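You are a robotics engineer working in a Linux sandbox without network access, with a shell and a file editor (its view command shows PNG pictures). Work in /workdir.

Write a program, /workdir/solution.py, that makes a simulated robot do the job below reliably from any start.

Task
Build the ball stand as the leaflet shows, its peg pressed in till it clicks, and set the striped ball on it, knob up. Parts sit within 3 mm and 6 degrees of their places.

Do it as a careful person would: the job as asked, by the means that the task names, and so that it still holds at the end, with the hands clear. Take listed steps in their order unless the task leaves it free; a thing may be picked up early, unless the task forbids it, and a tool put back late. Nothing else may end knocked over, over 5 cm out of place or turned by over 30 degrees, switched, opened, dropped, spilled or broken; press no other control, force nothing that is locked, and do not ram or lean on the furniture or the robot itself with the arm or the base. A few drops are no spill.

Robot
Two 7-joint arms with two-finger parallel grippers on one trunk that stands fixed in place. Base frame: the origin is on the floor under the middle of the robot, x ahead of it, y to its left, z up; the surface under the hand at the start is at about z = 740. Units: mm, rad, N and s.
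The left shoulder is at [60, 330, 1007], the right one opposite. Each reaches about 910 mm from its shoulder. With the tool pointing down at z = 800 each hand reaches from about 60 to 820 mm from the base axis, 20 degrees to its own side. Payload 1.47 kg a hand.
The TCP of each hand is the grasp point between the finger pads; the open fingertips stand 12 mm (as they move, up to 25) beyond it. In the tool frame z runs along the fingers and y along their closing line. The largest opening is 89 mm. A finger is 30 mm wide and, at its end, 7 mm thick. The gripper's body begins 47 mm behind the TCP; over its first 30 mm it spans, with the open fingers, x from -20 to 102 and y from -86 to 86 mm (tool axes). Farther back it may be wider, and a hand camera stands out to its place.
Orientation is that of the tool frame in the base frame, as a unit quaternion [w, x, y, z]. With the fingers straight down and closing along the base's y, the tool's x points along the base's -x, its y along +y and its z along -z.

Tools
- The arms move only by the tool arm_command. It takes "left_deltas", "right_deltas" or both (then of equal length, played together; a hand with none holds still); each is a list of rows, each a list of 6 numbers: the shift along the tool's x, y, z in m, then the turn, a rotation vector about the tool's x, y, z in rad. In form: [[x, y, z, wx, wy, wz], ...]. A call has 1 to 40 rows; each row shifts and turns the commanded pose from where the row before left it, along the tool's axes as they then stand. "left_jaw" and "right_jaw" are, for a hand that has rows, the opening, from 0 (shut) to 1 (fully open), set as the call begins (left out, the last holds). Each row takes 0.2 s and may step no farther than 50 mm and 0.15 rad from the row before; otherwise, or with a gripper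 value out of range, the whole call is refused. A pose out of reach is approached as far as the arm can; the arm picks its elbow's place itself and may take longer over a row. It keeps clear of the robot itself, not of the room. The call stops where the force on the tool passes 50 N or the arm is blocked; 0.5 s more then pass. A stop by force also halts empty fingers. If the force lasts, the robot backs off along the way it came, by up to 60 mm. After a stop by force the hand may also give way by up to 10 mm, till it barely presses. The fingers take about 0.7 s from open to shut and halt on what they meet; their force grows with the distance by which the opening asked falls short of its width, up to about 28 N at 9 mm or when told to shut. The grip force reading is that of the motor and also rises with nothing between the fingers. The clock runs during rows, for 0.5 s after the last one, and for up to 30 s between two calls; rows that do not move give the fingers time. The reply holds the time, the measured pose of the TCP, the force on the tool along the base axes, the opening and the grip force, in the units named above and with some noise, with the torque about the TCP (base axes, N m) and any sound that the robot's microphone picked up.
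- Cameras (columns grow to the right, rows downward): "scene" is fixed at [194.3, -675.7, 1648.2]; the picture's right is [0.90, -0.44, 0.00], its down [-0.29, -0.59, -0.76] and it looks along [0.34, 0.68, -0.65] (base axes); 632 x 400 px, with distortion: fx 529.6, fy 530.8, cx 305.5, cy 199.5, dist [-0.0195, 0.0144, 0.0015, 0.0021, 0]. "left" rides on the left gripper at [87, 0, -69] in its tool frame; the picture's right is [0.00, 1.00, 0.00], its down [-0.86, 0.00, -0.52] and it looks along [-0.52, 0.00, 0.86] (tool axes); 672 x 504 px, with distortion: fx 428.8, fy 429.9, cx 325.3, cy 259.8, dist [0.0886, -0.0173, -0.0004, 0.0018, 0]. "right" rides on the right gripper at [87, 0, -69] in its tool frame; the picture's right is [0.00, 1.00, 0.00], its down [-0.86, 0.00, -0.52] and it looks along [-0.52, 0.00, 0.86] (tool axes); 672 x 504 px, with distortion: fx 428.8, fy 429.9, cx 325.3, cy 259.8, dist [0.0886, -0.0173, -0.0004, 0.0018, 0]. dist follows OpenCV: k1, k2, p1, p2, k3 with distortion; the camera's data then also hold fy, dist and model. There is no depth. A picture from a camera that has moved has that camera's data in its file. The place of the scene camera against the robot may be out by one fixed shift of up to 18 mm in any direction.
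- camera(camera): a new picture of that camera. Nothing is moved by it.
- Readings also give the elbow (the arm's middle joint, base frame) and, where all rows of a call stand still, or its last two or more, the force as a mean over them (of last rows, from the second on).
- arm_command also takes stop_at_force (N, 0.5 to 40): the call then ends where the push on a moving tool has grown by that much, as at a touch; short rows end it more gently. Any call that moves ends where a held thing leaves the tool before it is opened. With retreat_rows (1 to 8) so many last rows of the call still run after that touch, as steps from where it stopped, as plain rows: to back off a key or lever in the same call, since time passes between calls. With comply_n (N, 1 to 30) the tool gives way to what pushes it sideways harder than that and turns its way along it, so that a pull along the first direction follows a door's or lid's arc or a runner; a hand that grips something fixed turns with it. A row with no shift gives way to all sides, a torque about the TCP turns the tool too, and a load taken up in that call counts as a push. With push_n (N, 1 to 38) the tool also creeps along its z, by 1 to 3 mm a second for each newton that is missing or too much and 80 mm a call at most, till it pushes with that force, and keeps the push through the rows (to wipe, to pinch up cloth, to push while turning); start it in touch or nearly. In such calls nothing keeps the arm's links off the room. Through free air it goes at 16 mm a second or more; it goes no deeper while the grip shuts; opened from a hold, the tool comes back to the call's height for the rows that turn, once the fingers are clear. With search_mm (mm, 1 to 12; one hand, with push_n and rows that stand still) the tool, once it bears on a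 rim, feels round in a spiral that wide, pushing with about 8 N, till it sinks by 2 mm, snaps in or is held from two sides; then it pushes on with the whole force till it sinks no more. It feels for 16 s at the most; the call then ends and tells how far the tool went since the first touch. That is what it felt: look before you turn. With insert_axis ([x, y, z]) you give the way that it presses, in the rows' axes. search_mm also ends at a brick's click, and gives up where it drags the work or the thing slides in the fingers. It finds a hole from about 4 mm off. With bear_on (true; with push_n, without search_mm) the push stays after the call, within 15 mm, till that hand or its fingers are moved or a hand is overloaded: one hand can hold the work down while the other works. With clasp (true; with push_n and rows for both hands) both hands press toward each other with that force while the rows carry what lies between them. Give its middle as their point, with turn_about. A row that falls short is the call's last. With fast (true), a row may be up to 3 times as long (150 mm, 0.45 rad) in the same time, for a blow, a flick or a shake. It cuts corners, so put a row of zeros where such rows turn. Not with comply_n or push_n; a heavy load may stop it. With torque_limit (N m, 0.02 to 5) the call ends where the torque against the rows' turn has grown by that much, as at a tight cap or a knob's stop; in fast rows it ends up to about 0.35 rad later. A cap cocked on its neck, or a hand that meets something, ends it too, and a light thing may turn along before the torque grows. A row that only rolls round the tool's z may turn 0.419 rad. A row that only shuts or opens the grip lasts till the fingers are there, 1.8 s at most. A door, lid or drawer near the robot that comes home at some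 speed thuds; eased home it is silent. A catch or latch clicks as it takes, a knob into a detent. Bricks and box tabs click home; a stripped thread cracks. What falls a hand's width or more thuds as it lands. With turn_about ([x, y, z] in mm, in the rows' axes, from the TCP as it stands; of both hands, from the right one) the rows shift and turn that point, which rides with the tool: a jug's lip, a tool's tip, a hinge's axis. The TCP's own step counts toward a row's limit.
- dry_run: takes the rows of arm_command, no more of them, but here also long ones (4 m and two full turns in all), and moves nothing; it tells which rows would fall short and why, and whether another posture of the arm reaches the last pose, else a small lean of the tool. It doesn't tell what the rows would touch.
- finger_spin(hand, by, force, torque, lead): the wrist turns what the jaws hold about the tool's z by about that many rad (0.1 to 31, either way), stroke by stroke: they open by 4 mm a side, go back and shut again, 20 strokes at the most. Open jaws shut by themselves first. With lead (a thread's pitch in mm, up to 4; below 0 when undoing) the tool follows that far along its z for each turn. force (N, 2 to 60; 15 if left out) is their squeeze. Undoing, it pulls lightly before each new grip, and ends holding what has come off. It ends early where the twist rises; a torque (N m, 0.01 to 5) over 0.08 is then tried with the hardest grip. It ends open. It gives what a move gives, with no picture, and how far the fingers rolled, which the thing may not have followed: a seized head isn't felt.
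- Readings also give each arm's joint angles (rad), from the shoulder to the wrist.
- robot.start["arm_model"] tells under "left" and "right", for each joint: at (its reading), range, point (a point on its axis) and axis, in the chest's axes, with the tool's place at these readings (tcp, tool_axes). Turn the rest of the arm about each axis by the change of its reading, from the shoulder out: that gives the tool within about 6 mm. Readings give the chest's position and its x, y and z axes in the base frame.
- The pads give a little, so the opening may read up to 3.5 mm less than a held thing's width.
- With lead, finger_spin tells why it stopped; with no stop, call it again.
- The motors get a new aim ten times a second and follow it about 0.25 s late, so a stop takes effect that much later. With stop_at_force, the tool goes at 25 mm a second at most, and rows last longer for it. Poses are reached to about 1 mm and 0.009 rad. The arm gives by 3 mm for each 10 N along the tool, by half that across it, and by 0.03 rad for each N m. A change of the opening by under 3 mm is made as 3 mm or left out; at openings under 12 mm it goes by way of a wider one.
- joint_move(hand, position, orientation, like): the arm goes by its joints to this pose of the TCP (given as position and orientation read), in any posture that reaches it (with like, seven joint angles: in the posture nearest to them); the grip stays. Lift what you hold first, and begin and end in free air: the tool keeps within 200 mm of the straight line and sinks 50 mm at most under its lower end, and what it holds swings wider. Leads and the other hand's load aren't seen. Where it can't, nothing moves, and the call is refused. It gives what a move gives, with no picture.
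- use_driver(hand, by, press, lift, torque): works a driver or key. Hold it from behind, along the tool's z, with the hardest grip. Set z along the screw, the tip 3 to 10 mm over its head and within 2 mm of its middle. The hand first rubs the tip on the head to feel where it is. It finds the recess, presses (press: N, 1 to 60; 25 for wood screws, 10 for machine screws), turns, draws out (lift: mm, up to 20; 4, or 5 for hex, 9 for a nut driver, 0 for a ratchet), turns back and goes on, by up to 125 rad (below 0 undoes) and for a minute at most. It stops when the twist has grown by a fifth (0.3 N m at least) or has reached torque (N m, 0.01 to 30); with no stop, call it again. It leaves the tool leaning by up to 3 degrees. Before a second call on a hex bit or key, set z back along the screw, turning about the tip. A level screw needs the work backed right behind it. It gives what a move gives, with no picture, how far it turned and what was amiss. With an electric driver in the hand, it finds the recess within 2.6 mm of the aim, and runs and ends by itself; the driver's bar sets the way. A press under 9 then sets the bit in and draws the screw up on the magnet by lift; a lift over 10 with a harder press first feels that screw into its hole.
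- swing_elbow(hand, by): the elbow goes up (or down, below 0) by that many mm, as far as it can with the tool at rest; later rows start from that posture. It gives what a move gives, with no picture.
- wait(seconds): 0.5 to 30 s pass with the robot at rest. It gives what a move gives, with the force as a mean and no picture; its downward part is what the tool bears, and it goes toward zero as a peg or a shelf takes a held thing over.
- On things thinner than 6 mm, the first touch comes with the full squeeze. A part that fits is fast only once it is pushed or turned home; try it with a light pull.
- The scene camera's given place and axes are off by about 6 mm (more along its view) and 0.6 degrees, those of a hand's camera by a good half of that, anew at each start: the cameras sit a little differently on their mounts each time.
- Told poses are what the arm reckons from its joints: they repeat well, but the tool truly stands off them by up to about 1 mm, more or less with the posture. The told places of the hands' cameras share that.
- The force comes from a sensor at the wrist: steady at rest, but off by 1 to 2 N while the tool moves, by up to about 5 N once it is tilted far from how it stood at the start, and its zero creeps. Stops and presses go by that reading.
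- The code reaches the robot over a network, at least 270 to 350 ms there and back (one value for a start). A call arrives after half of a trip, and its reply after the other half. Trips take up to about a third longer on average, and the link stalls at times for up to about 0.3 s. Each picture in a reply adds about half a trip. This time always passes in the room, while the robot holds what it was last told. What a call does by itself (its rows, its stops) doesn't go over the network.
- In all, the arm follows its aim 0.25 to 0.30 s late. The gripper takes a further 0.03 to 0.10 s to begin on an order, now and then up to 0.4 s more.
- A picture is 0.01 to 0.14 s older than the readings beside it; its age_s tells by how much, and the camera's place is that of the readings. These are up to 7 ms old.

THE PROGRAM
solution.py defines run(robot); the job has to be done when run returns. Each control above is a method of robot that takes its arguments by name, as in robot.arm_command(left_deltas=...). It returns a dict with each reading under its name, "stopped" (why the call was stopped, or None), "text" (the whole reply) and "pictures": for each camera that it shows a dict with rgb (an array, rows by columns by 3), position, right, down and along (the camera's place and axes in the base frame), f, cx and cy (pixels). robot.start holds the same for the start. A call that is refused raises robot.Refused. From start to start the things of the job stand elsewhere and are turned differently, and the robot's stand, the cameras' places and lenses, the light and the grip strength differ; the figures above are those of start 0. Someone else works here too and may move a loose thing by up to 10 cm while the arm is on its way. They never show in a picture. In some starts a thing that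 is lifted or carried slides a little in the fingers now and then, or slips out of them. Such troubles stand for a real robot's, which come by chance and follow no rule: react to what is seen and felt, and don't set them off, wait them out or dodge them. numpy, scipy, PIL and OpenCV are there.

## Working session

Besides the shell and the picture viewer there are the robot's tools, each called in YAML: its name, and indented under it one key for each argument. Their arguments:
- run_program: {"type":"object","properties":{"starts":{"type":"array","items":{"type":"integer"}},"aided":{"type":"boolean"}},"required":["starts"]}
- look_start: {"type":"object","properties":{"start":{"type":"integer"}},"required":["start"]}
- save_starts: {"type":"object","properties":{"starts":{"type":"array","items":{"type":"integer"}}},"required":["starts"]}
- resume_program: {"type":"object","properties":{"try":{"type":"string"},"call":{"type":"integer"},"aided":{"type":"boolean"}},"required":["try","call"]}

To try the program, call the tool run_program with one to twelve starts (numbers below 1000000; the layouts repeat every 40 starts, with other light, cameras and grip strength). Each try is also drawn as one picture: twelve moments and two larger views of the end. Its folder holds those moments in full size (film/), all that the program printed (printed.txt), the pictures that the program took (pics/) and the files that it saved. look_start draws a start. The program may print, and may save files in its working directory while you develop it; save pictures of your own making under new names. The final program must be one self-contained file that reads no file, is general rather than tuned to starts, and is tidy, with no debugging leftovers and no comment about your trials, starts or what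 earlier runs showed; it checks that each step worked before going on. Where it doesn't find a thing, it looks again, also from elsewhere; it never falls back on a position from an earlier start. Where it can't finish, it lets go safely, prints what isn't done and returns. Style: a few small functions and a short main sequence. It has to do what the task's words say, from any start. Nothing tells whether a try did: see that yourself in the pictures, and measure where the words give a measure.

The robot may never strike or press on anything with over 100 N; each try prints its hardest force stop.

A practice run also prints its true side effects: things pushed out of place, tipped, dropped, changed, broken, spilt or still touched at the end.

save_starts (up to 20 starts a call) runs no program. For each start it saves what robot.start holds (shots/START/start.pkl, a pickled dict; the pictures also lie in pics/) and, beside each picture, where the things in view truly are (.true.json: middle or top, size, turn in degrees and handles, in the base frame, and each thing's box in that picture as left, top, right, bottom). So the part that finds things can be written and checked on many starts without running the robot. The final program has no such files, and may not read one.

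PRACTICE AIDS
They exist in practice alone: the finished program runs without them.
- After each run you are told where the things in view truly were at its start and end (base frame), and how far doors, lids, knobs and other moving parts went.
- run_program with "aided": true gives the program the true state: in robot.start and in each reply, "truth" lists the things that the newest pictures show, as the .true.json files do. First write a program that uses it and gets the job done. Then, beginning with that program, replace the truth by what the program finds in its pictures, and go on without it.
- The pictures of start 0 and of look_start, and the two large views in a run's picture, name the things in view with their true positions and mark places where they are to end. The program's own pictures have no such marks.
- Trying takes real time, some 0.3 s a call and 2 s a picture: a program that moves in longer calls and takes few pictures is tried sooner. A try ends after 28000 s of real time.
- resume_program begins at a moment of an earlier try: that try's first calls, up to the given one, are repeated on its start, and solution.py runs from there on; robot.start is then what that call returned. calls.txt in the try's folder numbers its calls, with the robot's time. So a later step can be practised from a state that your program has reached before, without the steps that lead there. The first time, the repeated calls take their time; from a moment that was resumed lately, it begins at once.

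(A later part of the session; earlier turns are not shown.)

View /workdir/v/m.png

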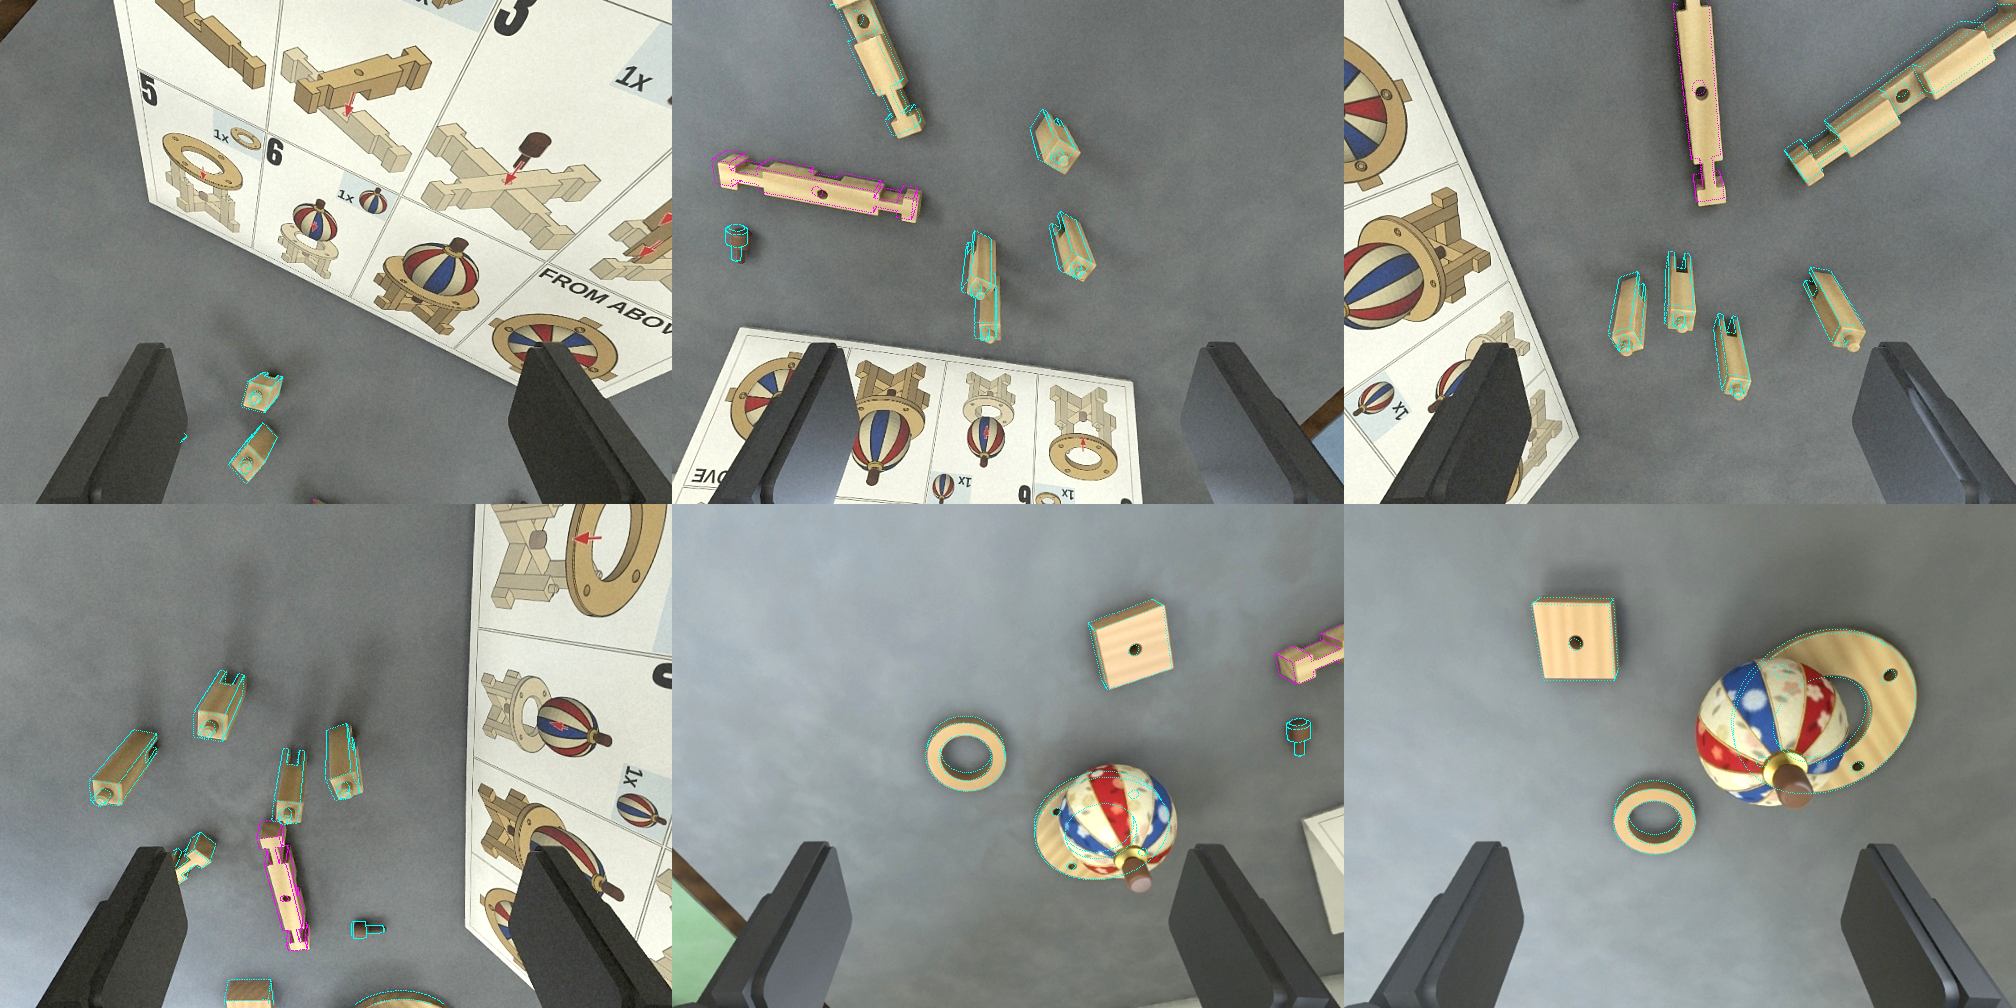

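```bash
cd /workdir/dev; ls; wc -l p*.py; cat p0_head.py p1*.py
```

```text
base0.py
c1.py
dbg.py
e1.py
e2.py
ed.py
ends.py
final_v1.py
h1.py
h2.py
held.py
lg.sh
mk.sh
mos.py
o1.py
o10.py
o11.py
o2.py
o3.py
o4.py
o5.py
o6.py
o7.py
o8.py
o9.py
off.py
p0_head.py
p1_shapes.py
p2_vision.py
p3_detect.py
p4_arm.py
p5_plan.py
p6_job.py
rect.py
sim.py
simdrop.py
snaps.py
strip.py
t1.py
t10.py
t176.py
t2.py
t3.py
t4.py
t5.py
t6.py
t7.py
t8.py
t9.py
t_ask.py
t_ball.py
t_cal.py
t_cov.py
t_edge.py
t_knob.py
t_mem.py
t_rec.py
tail_dbg.py
z.py
  108 p0_head.py
  206 p1_shapes.py
  234 p2_vision.py
  160 p3_detect.py
  145 p4_arm.py
  144 p5_plan.py
  545 p6_job.py
 1542 total
"""Builds the ball stand of the leaflet and sets the striped ball on it.

Every part is a small solid model that is fitted to the edges in the hand cameras' pictures. From the fitted parts
the program tells which of the leaflet's steps is next, picks an arm and a grasp that are clear of everything else,
and fits the part by sight and touch. After a setback it looks the table over again and goes on from what it finds.

Lengths are in mm and poses are 4 x 4 matrices in the base frame. The main sequence, run(), is at the end.
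"""
import contextlib
import functools
import itertools
from dataclasses import dataclass

import cv2
import numpy as np
from scipy.ndimage import maximum_filter1d
from scipy.spatial.transform import Rotation

TABLE = 740.0
X, Y, Z = np.eye(3)


class Trouble(Exception):
    """A step did not work out."""


# ---------------------------------------------------------------- poses

def shift(x=0.0, y=0.0, z=0.0):
    pose = np.eye(4)
    pose[:3, 3] = x, y, z
    return pose


def twist(step):
    """The pose made of a shift (mm) and a rotation vector (rad)."""
    pose = shift(*step[:3])
    pose[:3, :3] = cv2.Rodrigues(np.array(step[3:], float))[0]
    return pose


def untwist(pose):
    return np.r_[pose[:3, 3], Rotation.from_matrix(pose[:3, :3]).as_rotvec()]


def turn(axis, degrees):
    return twist(np.r_[0, 0, 0, np.radians(degrees) * axis])


def inverse(pose):
    return np.linalg.inv(pose)


def apply(pose, points):
    return points @ pose[:3, :3].T + pose[:3, 3]


def unit(vectors):
    return vectors / np.maximum(np.linalg.norm(vectors, axis=-1, keepdims=True), 1e-9)


def angle(a, b):
    return np.degrees(np.arccos(np.clip(unit(a) @ unit(b), -1, 1)))


def heading(vector):
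    return np.degrees(np.arctan2(vector[1], vector[0]))


def wrap(degrees):
    return (degrees + 180) % 360 - 180


def apart(a, b):
    """Distance and angle (degrees) between two poses."""
    step = untwist(inverse(a) @ b)
    return np.linalg.norm(step[:3]), np.degrees(np.linalg.norm(step[3:]))


def on_table(x, y, yaw=0.0):
    return shift(x, y, TABLE) @ turn(Z, yaw)


def raised(pose, height):
    return shift(z=height) @ pose


def backed(pose, distance):
    return pose @ shift(z=-distance)


def tilt(pose):
    return angle(pose[:3, 2], Z)


def swing(a, b):
    """The shortest rotation vector that takes direction a to direction b."""
    return unit(np.cross(a, b)) * np.radians(angle(a, b))


def tool_pose(position, yaw, lean=(0, 0, 0)):
    """The tool pointing down, turned by yaw and then leant by a rotation vector."""
    return twist(np.r_[position, lean]) @ turn(Z, yaw) @ turn(Y, 180)


def yaw_and_lean(pose):
    lean = swing(-Z, pose[:3, 2])
    return heading(-(twist(np.r_[0, 0, 0, -lean]) @ pose)[:3, 0]), lean


# ---------------------------------------------------------------- shapes

BEVEL = 0.7  # radius of the rounded edges


class Shape:
    """Boxes (x0, x1, y0, y1, z0, z1), turned parts about z, a sphere and the rims of holes (x, y, r, z).

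    A turned part is (inner radius, outer radius, z0, z1, chamfer at z0, chamfer at z1).
    """

    def __init__(self, boxes=(), turned=(), sphere=0, holes=(), spacing=1.5):
        self.boxes = np.sort(np.array(boxes, float).reshape(-1, 3, 2), axis=2)
        self.turned, self.sphere, self.holes, self.spacing = turned, sphere, holes, spacing
        corners = [*self.boxes.transpose(0, 2, 1).reshape(-1, 3), *(sphere * directions(50) if sphere else [])]
        corners += [(s * r, s * r, z) for _, r, z0, z1, _, _ in turned for s, z in ((-1, z0), (1, z1))]
        self.low, self.high = np.min(corners, axis=0), np.max(corners, axis=0)
        self.middle, self.radius = (self.low + self.high) / 2, np.linalg.norm(self.high - self.low) / 2

    def distance(self, points):
        """Signed distance from the surface."""
        def signed(*gaps):
            return np.sqrt(sum(np.maximum(g, 0) ** 2 for g in gaps)) + np.minimum(np.maximum.reduce(gaps), 0)
        x, y, z = np.moveaxis(points, -1, 0)
        best = np.sqrt(x * x + y * y + z * z) - self.sphere if self.sphere else np.full(x.shape, np.inf)
        for box in self.boxes:
            best = np.minimum(best, signed(*(np.maximum(lo - v, v - hi) for v, (lo, hi) in zip((x, y, z), box))))
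        for r0, r1, z0, z1, c0, c1 in self.turned:
            r = np.hypot(x, y)
            drum = signed(np.maximum((r0 or -r1) - r, r - r1), np.maximum(z0 - z, z - z1))
            best = np.minimum(best, np.maximum(drum, 0.7 * (r - r1 + np.maximum(z0 + c0 - z, z + c1 - z1))))
        return best

    def surface(self):
        """Points spread over the surface."""
        parts = [self.sphere * directions(500)] if self.sphere else []
        for box in self.boxes:
            grid = np.stack(np.meshgrid(*(np.linspace(lo, hi, int((hi - lo) / (4 * self.spacing)) + 2)
                                          for lo, hi in box)), -1).reshape(-1, 3)
            parts.append(grid[((grid == box[:, 0]) | (grid == box[:, 1])).any(axis=1)])
        for r0, r1, z0, z1, _, _ in self.turned:
            parts += [circle(z * Z, r, 4 * self.spacing)[0] for r in np.linspace(max(r0, 1), r1, int(r1 - r0) // 8 + 2)
                      for z in np.linspace(z0, z1, int(z1 - z0) // 6 + 2)]
        return np.concatenate(parts)

    def pieces(self):
        """The corners of convex pieces that make up the shape."""
        found = [np.array(list(itertools.product(*box))) for box in self.boxes]
        for r0, r1, z0, z1, _, _ in self.turned:
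            rims = np.stack([circle(z * Z, 1, 0.4)[0] * [r, r, 1] for r in (r0, r1) for z in (z0, z1)], axis=1)
            found += list(np.concatenate([rims, np.roll(rims, 1, axis=0)], axis=1)) if r0 else [rims.reshape(-1, 3)]
        return found + ([self.sphere * directions(300)] if self.sphere else [])

    def creases(self):
        """Points on the fixed edges, their tangents and, where they are rounded, the sum of both faces' normals."""
        found = [np.zeros((3, 0, 3)), *(circle((x, y, z), r, self.spacing) for x, y, r, z in self.holes)]
        for r0, r1, z0, z1, c0, c1 in self.turned:
            rims = dict.fromkeys([(r0, z0), (r0, z1), (r1 - c0, z0), (r1, z0 + c0), (r1, z1 - c1), (r1 - c1, z1)])
            found += [circle(z * Z, r, self.spacing) for r, z in rims if r]
        for box, axis, i, j in itertools.product(self.boxes, range(3), (0, 1), (0, 1)):
            along, u, v = np.roll(np.eye(3), -axis, axis=0)
            corner = box[(axis + 1) % 3, i] * u + box[(axis + 2) % 3, j] * v
            points, tangents, _ = segment(corner + box[axis, 0] * along, corner + box[axis, 1] * along, self.spacing)
            filled = sum(self.distance(points + 0.1 * (a * u + b * v)) < 0 for a in (-1, 1) for b in (-1, 1))
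            corner = np.outer(filled == 1, (2 * i - 1) * u + (2 * j - 1) * v)
            found.append([column[filled % 2 == 1] for column in (points, tangents, corner)])
        return [np.concatenate(column) for column in zip(*found)]

    def outline(self, eye):
        """The edges and contours as seen from the eye, hidden ones included: points, tangents, and how far
        rounding moves each point in the picture."""
        found = [self.creases]
        for _, r, z0, z1, c0, c1 in self.turned:
            if np.hypot(*eye[:2]) > 1.1 * r:
                for side in (-1, 1):
                    foot = r * turn(Z, heading(eye) + side * np.degrees(np.arccos(r / np.hypot(*eye[:2]))))[:3, 0]
                    found.append(segment(foot + (z0 + c0) * Z, foot + (z1 - c1) * Z, self.spacing))
        if self.sphere:
            ratio = self.sphere / np.linalg.norm(eye)
            rim = circle(self.sphere * ratio * Z, self.sphere * np.sqrt(1 - ratio ** 2), self.spacing)
            found.append([apply(twist(np.r_[0, 0, 0, swing(Z, eye)]), column) for column in rim])
        points, tangents, corners = (np.concatenate(column) for column in zip(*found))
        across = unit(np.cross(tangents, eye - points))
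        bulge = np.sum(across * corners, axis=1, keepdims=True)
        inset = np.where(np.abs(bulge) > 1, bulge - np.sign(bulge), 0.3 * bulge)
        return points, tangents, -BEVEL * inset * across


def circle(centre, radius, spacing):
    t = np.linspace(0, 2 * np.pi, int(2 * np.pi * radius / spacing) + 4, endpoint=False)
    outward = np.c_[np.cos(t), np.sin(t), 0 * t]
    return centre + radius * outward, np.cross(Z, outward), 0 * outward


def segment(a, b, spacing):
    length = np.linalg.norm(b - a)
    points = a + np.outer(np.linspace(1.2, length - 1.2, int(max(length - 2.4, 0) / spacing) + 2), unit(b - a))
    return points, 0 * points + unit(b - a), 0 * points


def directions(count):
    """Evenly spread unit vectors."""
    z, t = np.linspace(-1, 1, count), np.arange(count) * np.pi * (3 - np.sqrt(5))
    return np.c_[np.sqrt(1 - z * z) * np.cos(t), np.sqrt(1 - z * z) * np.sin(t), z]


NECK = 54.0  # from the stand's middle to a post


def rail_shape(z0, z1):
    """A rail whose middle is cut away but for the layer from z0 to z1."""
    half = [(10.5, NECK - 9.5, -10, 10), (NECK - 9.5, NECK + 9.5, -4, 4), (NECK + 9.5, 76, -10, 10)]
    return Shape([(s * x0, s * x1, y0, y1, 0, 24) for x0, x1, y0, y1 in half for s in (-1, 1)]
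                 + [(-10.5, 10.5, -10, 10, z0, z1)], holes=[(0, 0, 4, z0), (0, 0, 4, z1)])


SHAPES = {
    "lower rail": rail_shape(0, 12),
    "cross rail": rail_shape(12, 24),
    "peg": Shape(turned=[(0, 3.45, 0, 19, 1, 0), (0, 8, 19, 34.2, 0, 2.2)], spacing=1),
    "post": Shape([(-9, 9, -9, -4.3, 0, 24.4), (-9, 9, 4.3, 9, 0, 24.4), (-9, 9, -9, 9, 24.4, 74)],
                  [(0, 4, 74, 84, 0, 1.6)]),
    "top ring": Shape(turned=[(36, 67, 0, 10, 0, 0)], spacing=2,
                      holes=[(*NECK * a, 4.75, z) for a in (X[:2], Y[:2], -X[:2], -Y[:2]) for z in (0, 10)]),
    "ball": Shape(turned=[(0, 12.2, 46.6, 49.5, 0, 0), (0, 6, 49.5, 55, 0, 0), (0, 8.9, 55, 74, 1.2, 1.6)],
                  sphere=48, spacing=2),
    "sphere": Shape(sphere=48, spacing=2),
    "cork ring": Shape(turned=[(24, 36, 0, 14, 0, 0)], spacing=2),
    "block": Shape([(-25, 25, -25, 25, 0, 24)], holes=[(0, 0, 4, 24)], spacing=2),
    "leaflet": Shape([(0, 1, -210, 210, 0, 297)], spacing=6),
}
LEAFLET_BULK = Shape([(0, 170, -210, 210, 0, 297)])
ROUND = ("peg", "ball", "cork ring")

# The ways in which each kind of thing can lie on the table, the upright one first.
RAIL_RESTS = [np.eye(4), shift(0, 12, 10) @ turn(X, 90), shift(0, 0, 24) @ turn(X, 180)]
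ON_END = shift(-12, 0, 76) @ turn(Y, 90)  # how a fallen rail is stood up on its way to being righted
RESTS = {
    "lower rail": RAIL_RESTS,
    "cross rail": RAIL_RESTS,
    "peg": [shift(-17, 0, 8) @ turn(Y, 90), shift(0, 0, 34) @ turn(Y, 180)],
    "post": [np.eye(4)] + [shift(-42, 0, 9) @ turn(Y, 90) @ turn(Z, a) for a in (0, 90)],
    "top ring": [np.eye(4)],
    "ball": [shift(z=48), shift(z=48) @ turn(Y, 124)],
    "sphere": [shift(z=52)],
    "cork ring": [np.eye(4)],
    "block": [np.eye(4)],
    "leaflet": [turn(Y, 27)],
}


@dataclass(eq=False)
class Thing:
    kind: str
    pose: np.ndarray

    @property
    def shape(self):
        return SHAPES[self.kind]

    @property
    def middle(self):
        return apply(self.pose, self.shape.middle)

    @property
    def surface(self):
        return apply(self.pose, self.shape.surface)

    @property
    def solid(self):
        return LEAFLET_BULK if self.kind == "leaflet" else self.shape, self.pose


def nearness(points, solids, limit=30.0):
    """The distance of each point from the nearest of the (shape, pose) pairs, up to the limit."""
    flat = points.reshape(-1, 3)
    best = np.full(len(flat), float(limit))
    low, high = flat.min(axis=0, initial=np.inf), flat.max(axis=0, initial=-np.inf)
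    for shape, pose in solids:
        middle = apply(pose, shape.middle)
        if np.linalg.norm(middle - np.clip(middle, low, high)) < shape.radius + limit:
            local = (flat - pose[:3, 3]) @ pose[:3, :3]
            near = ((local > shape.low - limit) & (local < shape.high + limit)).all(axis=1)
            if near.any():
                best[near] = np.minimum(best[near], shape.distance(local[near]))
    return best.reshape(points.shape[:-1])


def fingertip(opening):
    """How far the fingertips stand beyond the TCP."""
    return np.interp(opening, [0, 8, 27, 36, 53, 71, 89], [24.5, 25, 25, 24.4, 22.2, 18.2, 12])


def finger_boxes(opening):
    half, tip = opening / 2, fingertip(opening)
    parts = [(15, 0, 7, -42, 0), (9, 0, 14, -42, -11), (16, 2, 19, -62, -40), (8, 15, 32, -75, -46)]
    return [(-x, x, s * (half + y0), s * (half + y1), tip + z0, tip + z1)
            for x, y0, y1, z0, z1 in parts for s in (-1, 1)]


CAMERA = shift(86.8, 0, -69.5) @ turn(Y, -31.13) @ turn(Z, 90)  # in the tool frame
```

```bash
cd /workdir/dev; cat p2_vision.py
```

```text
# ---------------------------------------------------------------- pictures

class Picture:
    """A hand camera's picture, with its colours referred to the grey of the table."""

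    def __init__(self, data, arm):
        self.arm, self.fingers = arm, Shape(finger_boxes(arm.opening))
        self.told = camera_pose(data)
        self.tool = self.told @ inverse(arm.camera)
        self.focal = np.array([data["f"], data.get("fy", data["f"])])
        self.centre = np.array([data["cx"], data["cy"]]) - 0.5
        self.lens = data.get("dist", np.zeros(5))
        self.sway = np.eye(4)
        rgb = cv2.GaussianBlur(np.asarray(data["rgb"], np.float32), (0, 0), 0.6)
        self.size = np.array(rgb.shape[1::-1])
        rgb /= table_grey(rgb)
        self.rgb = np.round(255 * rgb).astype(np.uint16)
        self.maps = {name: np.round(255 * share).astype(np.uint8) for name, share in colour_maps(rgb).items()}

    @property
    def pose(self):
        return self.told @ self.arm.mount @ self.sway

    def project(self, points):
        """Pixels of the points, and which of them lie in the picture."""
        local = (points - self.pose[:3, 3]) @ self.pose[:3, :3]
        x, y = np.moveaxis(np.clip(local[..., :2] / np.maximum(local[..., 2:], 1), -1.5, 1.5), -1, 0)
        k1, k2, p1, p2, k3 = self.lens
        r = x * x + y * y
        gain = 1 + r * (k1 + r * (k2 + r * k3))
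        pixels = self.centre + self.focal * np.stack([x * gain + 2 * p1 * x * y + p2 * (r + 2 * x * x),
                                                      y * gain + p1 * (r + 2 * y * y) + 2 * p2 * x * y], -1)
        return pixels, (local[..., 2] > 20) & (r < 1.5) & ((pixels > 3) & (pixels < self.size - 4)).all(axis=-1)

    def covered(self, things, margin):
        """The pixels that the fingers or the things cover, widened by a margin."""
        mask = np.zeros(self.size[::-1], np.uint8)
        for shape, pose in [(self.fingers, self.tool), *solids(things)]:
            for piece in shape.pieces:
                pixels, seen = self.project(apply(pose, piece))
                if seen.any():
                    cv2.fillConvexPoly(mask, cv2.convexHull(np.round(pixels).astype(np.int32)), 1)
        return cv2.dilate(mask, cv2.getStructuringElement(cv2.MORPH_ELLIPSE, (2 * margin + 1,) * 2))

    def hidden(self, points, thing, scene):
        """Which points of the thing are out of sight."""
        eye = self.pose[:3, 3]
        toward, length = unit(eye - points)[:, None], np.linalg.norm(eye - points, axis=1)[:, None]
        steps, near = np.r_[0.7, 1.5, 2.5, 4, 6:60:3, 60:200:6], np.arange(70, 150, 4.0)
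        ray = points[:, None] + steps[:, None] * toward
        own = nearness(ray[:, :26], solids([thing]), 1) < -0.1
        others = (nearness(ray, solids(scene, thing), 2) < 0.6) & (steps < length - 15) & (steps > 1)
        fingers = (nearness(eye - near[:, None] * toward, [(self.fingers, self.tool)], 4) < 2.5) & (near < length)
        return own.any(axis=1) | others.any(axis=1) | fingers.any(axis=1)


def camera_pose(data):
    axes = Rotation.from_matrix(np.c_[data["right"], data["down"], data["along"]])
    return twist(np.r_[data["position"], axes.as_rotvec()])


def table_grey(rgb):
    """The median colour of the pixels that look most like the table."""
    pixels = rgb[:330:4, ::4].reshape(-1, 3) + 1
    tint = np.log(pixels[:, 0] / pixels[:, 2])
    return np.median(pixels[np.abs(tint - np.percentile(tint, 25)) < 0.1], axis=0)


def colour_maps(rgb):
    """How much, from 0 to 1, each pixel looks like each of the colours that are sought."""
    red, green, blue = np.moveaxis(np.log(cv2.GaussianBlur(rgb, (0, 0), 0.8) + 0.1), -1, 0)
    maps = {"wood": ramp(red - blue, 0.12, 0.26) * ramp(red - green, 0.95, 0.75),
            "red": ramp(red - green, 0.65, 0.9), "blue": ramp(blue - red, 0.35, 0.6)}
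    stripes = cv2.medianBlur(np.maximum(maps["red"], maps["blue"]), 5)
    maps["paper"] = np.maximum.reduce([ramp(green, 0.4, 0.55), maps["wood"], stripes])
    maps["striped"] = np.minimum(stripes, cv2.dilate(cv2.medianBlur(maps["red"], 5), np.ones((71, 71))))
    return maps


def ramp(values, zero, one):
    return np.clip((values - zero) / (one - zero), 0, 1)


def sample(image, pixels):
    """The values at the pixels of an image that is stored in 255ths."""
    flat = pixels.reshape(-1, 2).astype(np.float32)
    padded = np.pad(flat, ((0, 512 - len(flat) % 512), (0, 0))).reshape(-1, 512, 2)
    values = cv2.remap(image, padded, None, cv2.INTER_LINEAR, borderMode=cv2.BORDER_REPLICATE) / np.float32(255)
    return values.reshape(-1, *image.shape[2:])[:len(flat)].reshape(*pixels.shape[:-1], *image.shape[2:])


# ---------------------------------------------------------------- fitting models to edges

def visible_edges(picture, thing, scene):
    """Points on the thing's edges that the picture shows, and their tangents, in the thing's frame."""
    points, tangents, inset = thing.shape.outline(apply(inverse(thing.pose), picture.pose[:3, 3]))
    keep = picture.project(apply(thing.pose, points))[1]
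    if keep.any():
        keep[keep] = ~picture.hidden(apply(thing.pose, points[keep]), thing, scene)
    return (points + inset)[keep], tangents[keep]


def sightings(group, pictures, scene):
    """Each picture and thing that it shows, with the visible edges."""
    scene = [*group, *(thing for thing in scene if thing not in group)]
    found = [(picture, thing, visible_edges(picture, thing, scene)) for picture in pictures for thing in group]
    return [entry for entry in found if len(entry[2][0]) > 5]


def match_edges(picture, pose, edges, reach):
    """Looks across each edge, reach pixels to either side, for the picture's edge.

    Returns the points, the change of their pixels across the edge for each mm, the offsets found and their weights.
    """
    points = apply(pose, edges[0])
    pixels = picture.project(points)[0]
    jacobian = np.stack([picture.project(points + 0.1 * axis)[0] - pixels for axis in (X, Y, Z)], -1) / 0.1
    along = unit(np.einsum("nij,nj->ni", jacobian, edges[1] @ pose[:3, :3].T))
    across = np.c_[-along[:, 1], along[:, 0]]
    offsets = np.arange(-reach - 1.5, reach + 1.6, 0.5)
    line = pixels[:, None] + offsets[:, None] * across[:, None]
    profile = sum(sample(picture.rgb, line + t * along[:, None]) for t in (-1, 0, 1)) / 3
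    change = (profile[:, 3:] - profile[:, :-3]) / 1.5
    offsets = offsets[:-3] + 0.75
    slope = np.sqrt(change.mean(axis=2) ** 2 + 3 * (change[..., 0] - change[..., 2]) ** 2)
    left, mid, right = slope[:, :-2], slope[:, 1:-1], slope[:, 2:]
    merit = np.sqrt(mid) * ((mid >= left) & (mid > right)) * np.exp(-(offsets[1:-1] / reach) ** 2)
    best = np.arange(len(points)), merit.argmax(axis=1)
    bend = np.maximum(2 * mid[best] - left[best] - right[best], 1e-6)
    offset = offsets[1:-1][best[1]] + 0.25 * np.clip((right[best] - left[best]) / bend, -1, 1)
    weight = ramp(mid[best], 0.025, 0.15) * (merit[best] > 0)
    return points, np.einsum("ni,nij->nj", across, jacobian), offset, weight


def sensitivity(frame, points, gradients):
    """The change of the pixels for a small twist of the points in the given frame."""
    local, gradients = apply(inverse(frame), points), gradients @ frame[:3, :3]
    return np.c_[gradients, np.cross(local, gradients)]


def trust(offset, weight, reach):
    return weight / (1 + (offset / (0.3 * reach)) ** 2)


# How far a thing may be off, along (mm) and about (rad) three axes.
ON_TABLE = np.array([10, 10, 0.01, 1e-4, 1e-4, 0.3])
ROLLING = np.array([10, 10, 0.01, 0.3, 0.3, 0.3])
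SLIDING = np.array([10, 10, 0.01, 1e-4, 1e-4, 1e-4])
ACROSS_PADS = np.array([0.01, 1, 0.01, 0.02, 1e-4, 0.003])
ALONG_PADS = np.array([0.3, 0.3, 0.75, 0.005, 0.02, 0.002])
ADRIFT = np.array([10, 10, 10, 1e-4, 1e-4, 1e-4])
FREE = np.array([10, 10, 10, 0.3, 0.3, 0.3])
FIXED = np.array([0.01, 0.01, 0.01, 1e-4, 1e-4, 1e-4])


def fit(group, pictures, scene, leeway=ON_TABLE, reaches=(8, 4, 2), frame=None):
    """Moves the things, as one body, onto their edges. The leeway is meant in the frame's axes."""
    frame = shift(*group[0].middle) if frame is None else frame
    local, total = [inverse(frame) @ thing.pose for thing in group], np.zeros(6)
    spin = np.r_[0, 0, 0, local[0][:3, 2]] * all(thing.kind in ROUND for thing in group)
    stiffness = np.diag(leeway ** -2.0) + 1e8 * np.outer(spin, spin)
    for reach in reaches:
        seen = sightings(group, pictures, scene)
        for _ in range(3):
            normal, pull = stiffness, -stiffness @ total
            for picture, thing, edges in seen:
                points, gradients, offset, weight = match_edges(picture, thing.pose, edges, reach)
                rows = sensitivity(frame, points, gradients)
                weighted = rows.T * trust(offset, weight, reach)
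                normal, pull = normal + weighted @ rows, pull + weighted @ offset
            total = total + np.linalg.solve(normal, pull)
            for thing, pose in zip(group, local):
                thing.pose = frame @ twist(total) @ pose
    return agreement(seen)


def agreement(seen, tolerance=1.5):
    """The share of the edges in sight that the pictures confirm; one half if there are none."""
    hits = count = 0
    for picture, thing, edges in seen:
        offset, weight = match_edges(picture, thing.pose, edges, 2 * tolerance)[2:]
        hits, count = hits + np.sum(np.sqrt(weight) * np.exp(-(offset / tolerance) ** 4)), count + len(offset)
    return (hits + 4) / (count + 8)


def edge_count(seen):
    return sum(len(points) for _, _, (points, _) in seen)


def adopt(thing, pose, pictures, scene, leeway, frame=None, least=1.5, gain=0.04):
    """Fits the thing from another pose and keeps the result if it is clearly elsewhere and agrees clearly better.
    Returns the agreement."""
    trial, before = Thing(thing.kind, pose), agreement(sightings([thing], pictures, scene))
    after = fit([trial], pictures, [other for other in scene if other is not thing], leeway, (12, 6, 3, 2), frame)
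    LOG('adopt', thing.kind, float(before), float(after), float(np.linalg.norm(trial.surface - thing.surface, axis=1).max()), D(thing.pose, trial.pose))
    if after < before + gain or np.linalg.norm(trial.surface - thing.surface, axis=1).max() < least:
        return before
    thing.pose = trial.pose
    return after


def solids(things, *but):
    return [(thing.shape, thing.pose) for thing in things if thing not in but]


def calibrate(arms, things, pictures, scene):
    """Finds how the cameras truly sit on the hands, from things on the table seen from many sides."""
    blocks = [*arms, *things, *pictures]
    leeway = np.concatenate([[3, 3, 6, 0.008, 0.008, 0.008]] * len(arms) + [ON_TABLE] * len(things)
                            + [[0.2, 0.2, 0.2, 3e-4, 3e-4, 3e-4]] * len(pictures))
    total = np.zeros(len(leeway))
    total[:6 * len(arms)] = np.concatenate([untwist(arm.mount) for arm in arms])
    starts = {thing: (shift(*thing.middle), thing.pose) for thing in things}
    for reach in (12, 8, 4, 2):
        seen = sightings(things, pictures, scene)
        for _ in range(3):
            normal, pull = np.diag(1 / leeway ** 2), -total / leeway ** 2
            for picture, thing, edges in seen:
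                points, gradients, offset, weight = match_edges(picture, thing.pose, edges, reach)
                by_camera = -sensitivity(picture.pose, points, gradients)
                rows = np.c_[by_camera, sensitivity(starts[thing][0], points, gradients), by_camera]
                index = np.concatenate([6 * blocks.index(b) + np.arange(6) for b in (picture.arm, thing, picture)])
                weighted = rows.T * trust(offset, weight * (points[:, 2] > TABLE + 2), reach)
                normal[np.ix_(index, index)] += weighted @ rows
                pull[index] += weighted @ offset
            total += np.linalg.solve(normal, pull)
            steps = dict(zip(blocks, map(twist, total.reshape(-1, 6))))
            for arm in arms:
                arm.mount = steps[arm]
            for thing, (frame, pose) in starts.items():
                thing.pose = frame @ steps[thing] @ inverse(frame) @ pose
            for picture in pictures:
                picture.sway = steps[picture]
```

```bash
cd /workdir/dev; cat p3_detect.py p4_arm.py
```

```text
# ---------------------------------------------------------------- finding things

CELL = 2.5
PLAN = np.stack(np.meshgrid(np.arange(200, 980, CELL), np.arange(-530, 530, CELL), indexing="ij"), -1)

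# What stands on the table, in the order in which it is sought, each thing hiding its pixels from the later ones.
INVENTORY = ["leaflet", "ball", "top ring", "lower rail", "cross rail", "block", "cork ring",
             "post", "post", "post", "post", "peg"]
COLOURS = {"leaflet": "paper", "sphere": "striped"}
YAWS = {"leaflet": range(-45, 46, 3), "sphere": [0], "top ring": [0], "cork ring": [0]}
# What a thing's outline from above leaves open, so that its edges have to tell.
DOUBTS = {kind: [turn(Z, a) for a in angles] for kind, angles in
          {"top ring": range(0, 90, 10), "post": range(0, 180, 30), "peg": (0, 180, 30, -30), "block": (0, 45)}.items()}
DOUBTS["sphere"] = [shift(x, y) for x in (0, -13, 13) for y in (0, -13, 13)]


def layer(pictures, masks, colour, height, edge=0.0):
    """For a level plane above the table, the share of the pictures that show the colour at each of its points.

    Points that are seen against the floor, short of the table's edge, do not count.
    """
    points = np.dstack([PLAN, np.full(PLAN.shape[:2], TABLE + height)]).astype(np.float32)
    total = count = 0
    for picture, mask in zip(pictures, masks):
        pixels, seen = picture.project(points)
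        x, _, z = picture.pose[:3, 3] - TABLE * Z
        seen &= (sample(mask, pixels) == 0) & (x + (PLAN[..., 0] - x) * z / (z - height) > edge)
        total, count = total + seen * sample(picture.maps[colour], pixels), count + seen
    return (total / (count + 0.7)).astype(np.float32)


def table_edge(pictures, masks):
    """The x at which the table begins. The floor before it has the colour of wood."""
    floor = np.median(layer(pictures, masks, "wood", 0), axis=1) > 0.25
    return PLAN[floor & (PLAN[:, 0, 0] < 400), 0, 0].max(initial=PLAN[0, 0, 0]) + 8


def likely_places(kind, rest, pictures, masks, edge, count=3):
    """The places and turns at which a section through the resting thing best matches the pictures."""
    thing = Thing(kind, rest)
    height = {"leaflet": 10, "sphere": 65, "peg": thing.middle[2]}.get(kind, min(thing.surface[:, 2].max() - 2, 70))
    evidence = layer(pictures, masks, COLOURS.get(kind, "wood"), height, edge)
    span = np.arange(-1.0 * int(thing.shape.radius / CELL + 6), int(thing.shape.radius / CELL + 6) + 1) * CELL
    patch = np.stack(np.meshgrid(span, span, [height], indexing="ij"), -1)[:, :, 0]
    yaws = YAWS.get(kind, range(0, 360, int(400 / np.abs(thing.surface[:, :2]).max())))
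    scores = []
    for yaw in yaws:
        gap = nearness(apply(turn(Z, -yaw), patch), [thing.solid], 12)
        inside, around = gap < 0, (gap > 3) & (gap < 11)
        kernel = inside / inside.sum() - around / around.sum()
        scores.append(cv2.filter2D(evidence, -1, kernel.astype(np.float32), borderType=cv2.BORDER_CONSTANT))
    best, which, places = np.max(scores, axis=0), np.argmax(scores, axis=0), []
    least = max(0.6 * best.max(), 0.08)
    while len(places) < count and best.max() > least:
        peak = np.unravel_index(best.argmax(), best.shape)
        places.append(on_table(*PLAN[peak], yaws[which[peak]]))
        best[np.linalg.norm(PLAN - PLAN[peak], axis=-1) < 25] = 0
    return places


def best_views(thing, pictures, scene, count):
    """The pictures that show the most of the thing, from the nearest."""
    def worth(sighting):
        return -len(sighting[2][0]) / np.linalg.norm(sighting[0].pose[:3, 3] - thing.middle)
    return [picture for picture, _, _ in sorted(sightings([thing], pictures, scene), key=worth)[:count]]


def try_out(kind, pose, views, scene):
    """Fits a thing in each view alone, which needs no calibration. Returns its score and the best fit."""
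    trials = [Thing(kind, pose) for _ in views]
    leeway, reaches = ADRIFT if kind == "sphere" else ON_TABLE, (20, 8, 3) if kind in COLOURS else (9, 3)
    scores = [fit([trial], [view], scene, leeway, reaches) for trial, view in zip(trials, views)]
    return sum(scores) / max(len(scores), 2), trials[np.argmax(scores)]


def try_askew(kind, pose, views, scene):
    """Fits a thing at any height and tilt, as when it has fallen onto others. Returns its score and the fit."""
    trial = Thing(kind, raised(pose, 15))
    return fit([trial], views, scene, FREE, (30, 20, 12, 6, 3, 2)) - 0.15, trial


def find(kind, pictures, scene, fallen=False):
    """The thing of this kind that best fits what the scene does not yet explain, or None."""
    if kind == "ball":
        sphere = find("sphere", pictures, scene)
        return sphere and oriented(sphere, pictures, scene)
    masks = [picture.covered(scene, 5) for picture in pictures]
    edge, guesses = table_edge(pictures, masks), []
    for rest in RESTS[kind] if fallen else RESTS[kind][:1]:
        for place in likely_places(kind, rest, pictures, masks, edge):
            views = best_views(Thing(kind, place @ rest), pictures, scene, 4)
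            guesses += [(place @ doubt @ rest, views) for doubt in DOUBTS.get(kind, [np.eye(4)]) if views]
    score, best = 0.38, None
    for attempt in (try_out, try_askew) if fallen and kind in PINCHES else (try_out,):
        for pose, views in guesses if score < 0.55 else []:
            result, thing = attempt(kind, pose, views, scene)
            if result > score and nearness(thing.surface, solids(scene), 1).min() > -7:
                score, best = result, thing
        LOG('find', kind, attempt.__name__, len(guesses), float(score), best and best.middle)
    return best


def oriented(sphere, pictures, scene, *guesses):
    """The ball in this sphere: its axis is that of the three red and three blue stripes, with the knob at one end."""
    centre, normals = sphere.pose[:3, 3], directions(1500)
    points, total, count = centre + sphere.shape.sphere * normals, np.zeros(1500), np.full(1500, 0.3)
    for picture in pictures:
        pixels, seen = picture.project(points)
        seen &= np.sum(normals * unit(picture.pose[:3, 3] - points), axis=1) > 0.3
        if seen.any():
            seen[seen] = ~picture.hidden(points[seen], sphere, scene)
            total += seen * (sample(picture.maps["red"], pixels) - sample(picture.maps["blue"], pixels))
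            count += seen

    def stripiness(pose):
        local = normals @ pose[:3, :3]
        return abs(np.sum(total / count * np.exp(3j * np.arctan2(local[:, 1], local[:, 0]))))
    pose = max((twist(np.r_[centre, swing(Z, axis)]) for axis in directions(3000)[1500:]), key=stripiness)

    def support(trial):
        return (fit([trial], pictures, scene, FREE, (8, 4, 2)) - 0.4) * edge_count(sightings([trial], pictures, scene))
    trials = [Thing("ball", trial) for trial in (*guesses, pose, pose @ turn(X, 180))]
    return max((trial for trial in trials if apply(trial.pose, 70 * Z)[2] > TABLE), key=support)


def missing(things):
    kinds = list(INVENTORY)
    for thing in things:
        kinds.remove(thing.kind)
    return kinds


def refit(thing, pictures, scene):
    """Fits a known thing anew, also at another height or tilt if need be. Returns the agreement."""
    score = fit([thing], pictures, scene, FREE if thing.kind == "ball" else ON_TABLE, (12, 6, 3, 2))
    if thing.kind == "ball" and score > 0.4:
        others = [other for other in scene if other is not thing]
        thing.pose = oriented(Thing("sphere", shift(*thing.pose[:3, 3])), pictures, others, thing.pose).pose
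        return agreement(sightings([thing], pictures, scene))
    return score if thing.kind in ("ball", "leaflet") else recheck(thing, pictures, scene)


def recheck(thing, pictures, scene):
    return adopt(thing, thing.pose, pictures, scene, FREE, least=2.5, gain=0.1)


def settle_doubts(things, pictures, scene):
    """Tells which way the posts' slots and pins point and which rail has its notch up."""
    rails, posts = ([thing for thing in things if word in thing.kind] for word in ("rail", "post"))
    for thing in rails + posts:
        fit([thing], pictures, scene, ON_TABLE, (12, 6, 3, 2))
        pose, doubts = thing.pose, [RAIL_RESTS[2] if thing in rails else turn(Z, 90)]
        if thing in posts and tilt(pose) > 45:
            doubts += [shift(z=74) @ turn(X, 180) @ turn(Z, spin) for spin in (0, 90)]
        for doubt in doubts:
            adopt(thing, pose @ doubt, pictures, scene, ON_TABLE, gain=0.03)
    if len(rails) == 2 and all(tilt(rail.pose) > 170 for rail in rails):
        rails[0].pose, rails[1].pose = rails[1].pose @ RAIL_RESTS[2], rails[0].pose @ RAIL_RESTS[2]


# ---------------------------------------------------------------- arms

WIDEST = 88.8
HOME_JOINTS = [-0.38, -0.25, 0, 2.2, 0, 1.2, -0.38]


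class Arm:
    def __init__(self, robot, name):
        self.robot, self.name = robot, name
        self.side = 1 if name == "left" else -1
        self.shoulder = np.array([60, 330 * self.side, 1007.0])
        self.home = tool_pose([430, 480 * self.side, 1030], 180)
        self.mount = self.offset = self.lead = np.eye(4)
        self.held = self.hold = None
        self.read(robot.start)
        # The camera's design place holds unless its data differ from it by more than the readings' error.
        stated = inverse(self.told) @ camera_pose(robot.start["pictures"][name])
        self.camera = CAMERA if apart(stated, CAMERA)[0] < 1.8 else stated

    def read(self, reply):
        self.reply = reply
        self.told = shift(*reply[self.name + "_position"])
        self.told[:3, :3] = Rotation.from_quat(np.roll(reply[self.name + "_orientation"], -1)).as_matrix()
        self.opening = reply[self.name + "_opening"]
        self.roll = np.degrees(reply[self.name + "_joint angles"][6])
        self.follow()
        if self.held and self.opening < 4:
            lost, self.held = self.held, None
            LOG('LOST', lost.kind, reply['text'])
            raise Trouble(f"the {lost.kind} slipped out of the fingers")
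        return reply

    def follow(self):
        self.pose = self.told @ self.offset
        if self.held:
            self.held.pose = self.pose @ self.hold

    def look(self):
        """Takes a picture, and from now on reckons the tool's pose as the camera's data do."""
        reply = self.robot.camera(camera=self.name); _recent.append(reply.get('truth') or [])
        data = reply["pictures"][self.name]
        picture = Picture(data, self)
        KEEP(picture, data)
        self.offset = inverse(self.told) @ picture.tool
        self.follow()
        return picture

    def route(self, *goals):
        """Poses a row apart through the goals. The wrist turns the way round that its joint allows."""
        def winding(pose, about):
            yaw, lean = yaw_and_lean(pose)
            middle = heading(pose[:3, 3] - self.shoulder) + 180 + about
            return np.r_[pose[:3, 3], middle + wrap(yaw - middle), lean]
        poses, last = [self.pose], winding(self.pose, 0.5 * self.side * self.roll)
        for goal in (winding(goal, 0) for goal in goals):
            step = goal - last
            turning = np.radians(abs(step[3])) + np.linalg.norm(step[4:])
            count = int(max(np.linalg.norm(step[:3]) / 40, turning / 0.13))
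            poses += [tool_pose(p[:3], p[3], p[4:]) for p in np.linspace(last, goal, count + 2)[1:]]
            last = goal
        return poses

    def play(self, poses, opening=None, **options):
        """Moves through the poses and settles. Returns why the move was cut short, or None."""
        rows = rows_through([self.pose @ self.lead, *poses, poses[-1]])
        if opening is not None:
            options[self.name + "_jaw"] = float(np.clip(opening / WIDEST, 0, 1))
        stopped, self.lead = None, np.eye(4)
        while rows and not stopped:
            stopped = self.read(self.robot.arm_command(**{self.name + "_deltas": rows[:40]}, **options))["stopped"]
            rows = rows[40:]
        LOGCALL(self, poses[-1], opening, options)
        # The arm lands in small steps, so only a part of a small miss is made good by the next move.
        distance, degrees = apart(self.pose, poses[-1])
        kept = [0.6 * (distance < 2.5 and not stopped)] * 3 + [degrees < 0.7] * 3
        self.lead = twist(untwist(inverse(self.pose) @ poses[-1]) * kept)
        return stopped

    def go(self, *goals, **options):
        if self.play(self.route(*goals)[1:], **options):
            raise Trouble(f"the {self.name} hand was stopped on its way")

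    def approach(self, goal, force):
        """Goes to a pose close to things, stopping at a touch, and makes sure that it got there."""
        self.go(goal, stop_at_force=force)
        distance, degrees = apart(self.pose, goal)
        if distance > 12 or degrees > 3.5:
            raise Trouble(f"the {self.name} arm fell short of its goal")

    def grip(self, opening):
        self.play([self.pose @ self.lead] * 4, opening)

    def bear_down(self, goal, force):
        """Pushes straight down toward the goal, and again while that helps. Returns the height left."""
        heights = [np.inf, np.inf]
        while len(heights) < 4 or heights[-1] < heights[-2] - 1:
            steps = np.arange(self.pose[2, 3] - goal[2, 3] - 2, -8 - 0.7 * force, -2.0)
            self.play([raised(goal, height) for height in steps] or [goal], stop_at_force=force)
            heights.append(self.pose[2, 3] - goal[2, 3])
            if heights[-1] < 1.2:
                break
        return heights[-1]

    def reaches(self, *goals):
        poses = self.route(*goals)
        poses = poses[:-1:len(poses) // 38 + 1] + poses[-1:]
        reply = self.robot.dry_run(**{self.name + "_deltas": rows_through(poses)})
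        if self.name + " hand would fall short" in reply: LOG('dry', reply['text'][:300])
        return self.name + " hand would fall short" not in reply

    def reset_posture(self):
        quaternion = np.roll(Rotation.from_matrix(self.home[:3, :3]).as_quat(), 1)
        with contextlib.suppress(self.robot.Refused):
            self.read(self.robot.joint_move(hand=self.name, position=self.home[:3, 3].tolist(),
                                            orientation=quaternion.tolist(), like=HOME_JOINTS))
            self.lead = np.eye(4)

    def strain(self, poses):
        """How awkward each of the tool poses is for this arm; infinite where it is out of reach."""
        along = poses[..., :3, 2]
        wrist = poses[..., :3, 3] - 247 * along - self.shoulder
        depth = np.sum(wrist * along, axis=-1)
        across = np.linalg.norm(wrist - depth[..., None] * along, axis=-1)
        stretch = np.hypot(depth, across - 76)
        lean = np.degrees(np.arccos(np.clip(-along[..., 2], -1, 1)))
        camera = poses[..., :2, 0] + along[..., :2] * poses[..., 2:3, 0] / np.maximum(1 - along[..., 2:], 1e-6)
        outward = np.sum(camera * unit(poses[..., :2, 3] - self.shoulder[:2]), axis=-1)
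        cost = (lean / 20) ** 2 + ramp(stretch, 560, 640) * 4 + ramp(outward, 0, -0.8) * 2
        return np.where((stretch < 640) & (stretch > 230) & (lean < 62) & (outward > -0.8), cost, np.inf)


def rows_through(poses):
    return [(untwist(inverse(a) @ b) * [1e-3, 1e-3, 1e-3, 1, 1, 1]).tolist() for a, b in zip(poses, poses[1:])]


@functools.cache
def gripper_points(opening):
    """Points on the surface of the fingers, the gripper with its camera and the wrist, in the tool frame."""
    links = [(-10, 10, s * (opening / 2 + 15), s * (opening / 2 + 50), -90, -28) for s in (-1, 1)]
    body = [(-24, 24, -54, 54, -90, -45), (-39, 39, -54, 54, -150, -90), (-62, -33, -35, 35, -122, -78),
            (72, 112, -18, 18, -102, -56), (30, 95, -18, 18, -135, -95)]
    bulk = Shape(links + body, [(40, 44, -200, -150, 0, 0), (116, 120, -300, -210, 0, 0)], spacing=2.2)
    return np.r_[Shape(finger_boxes(opening), spacing=0.7).surface, bulk.surface]
```

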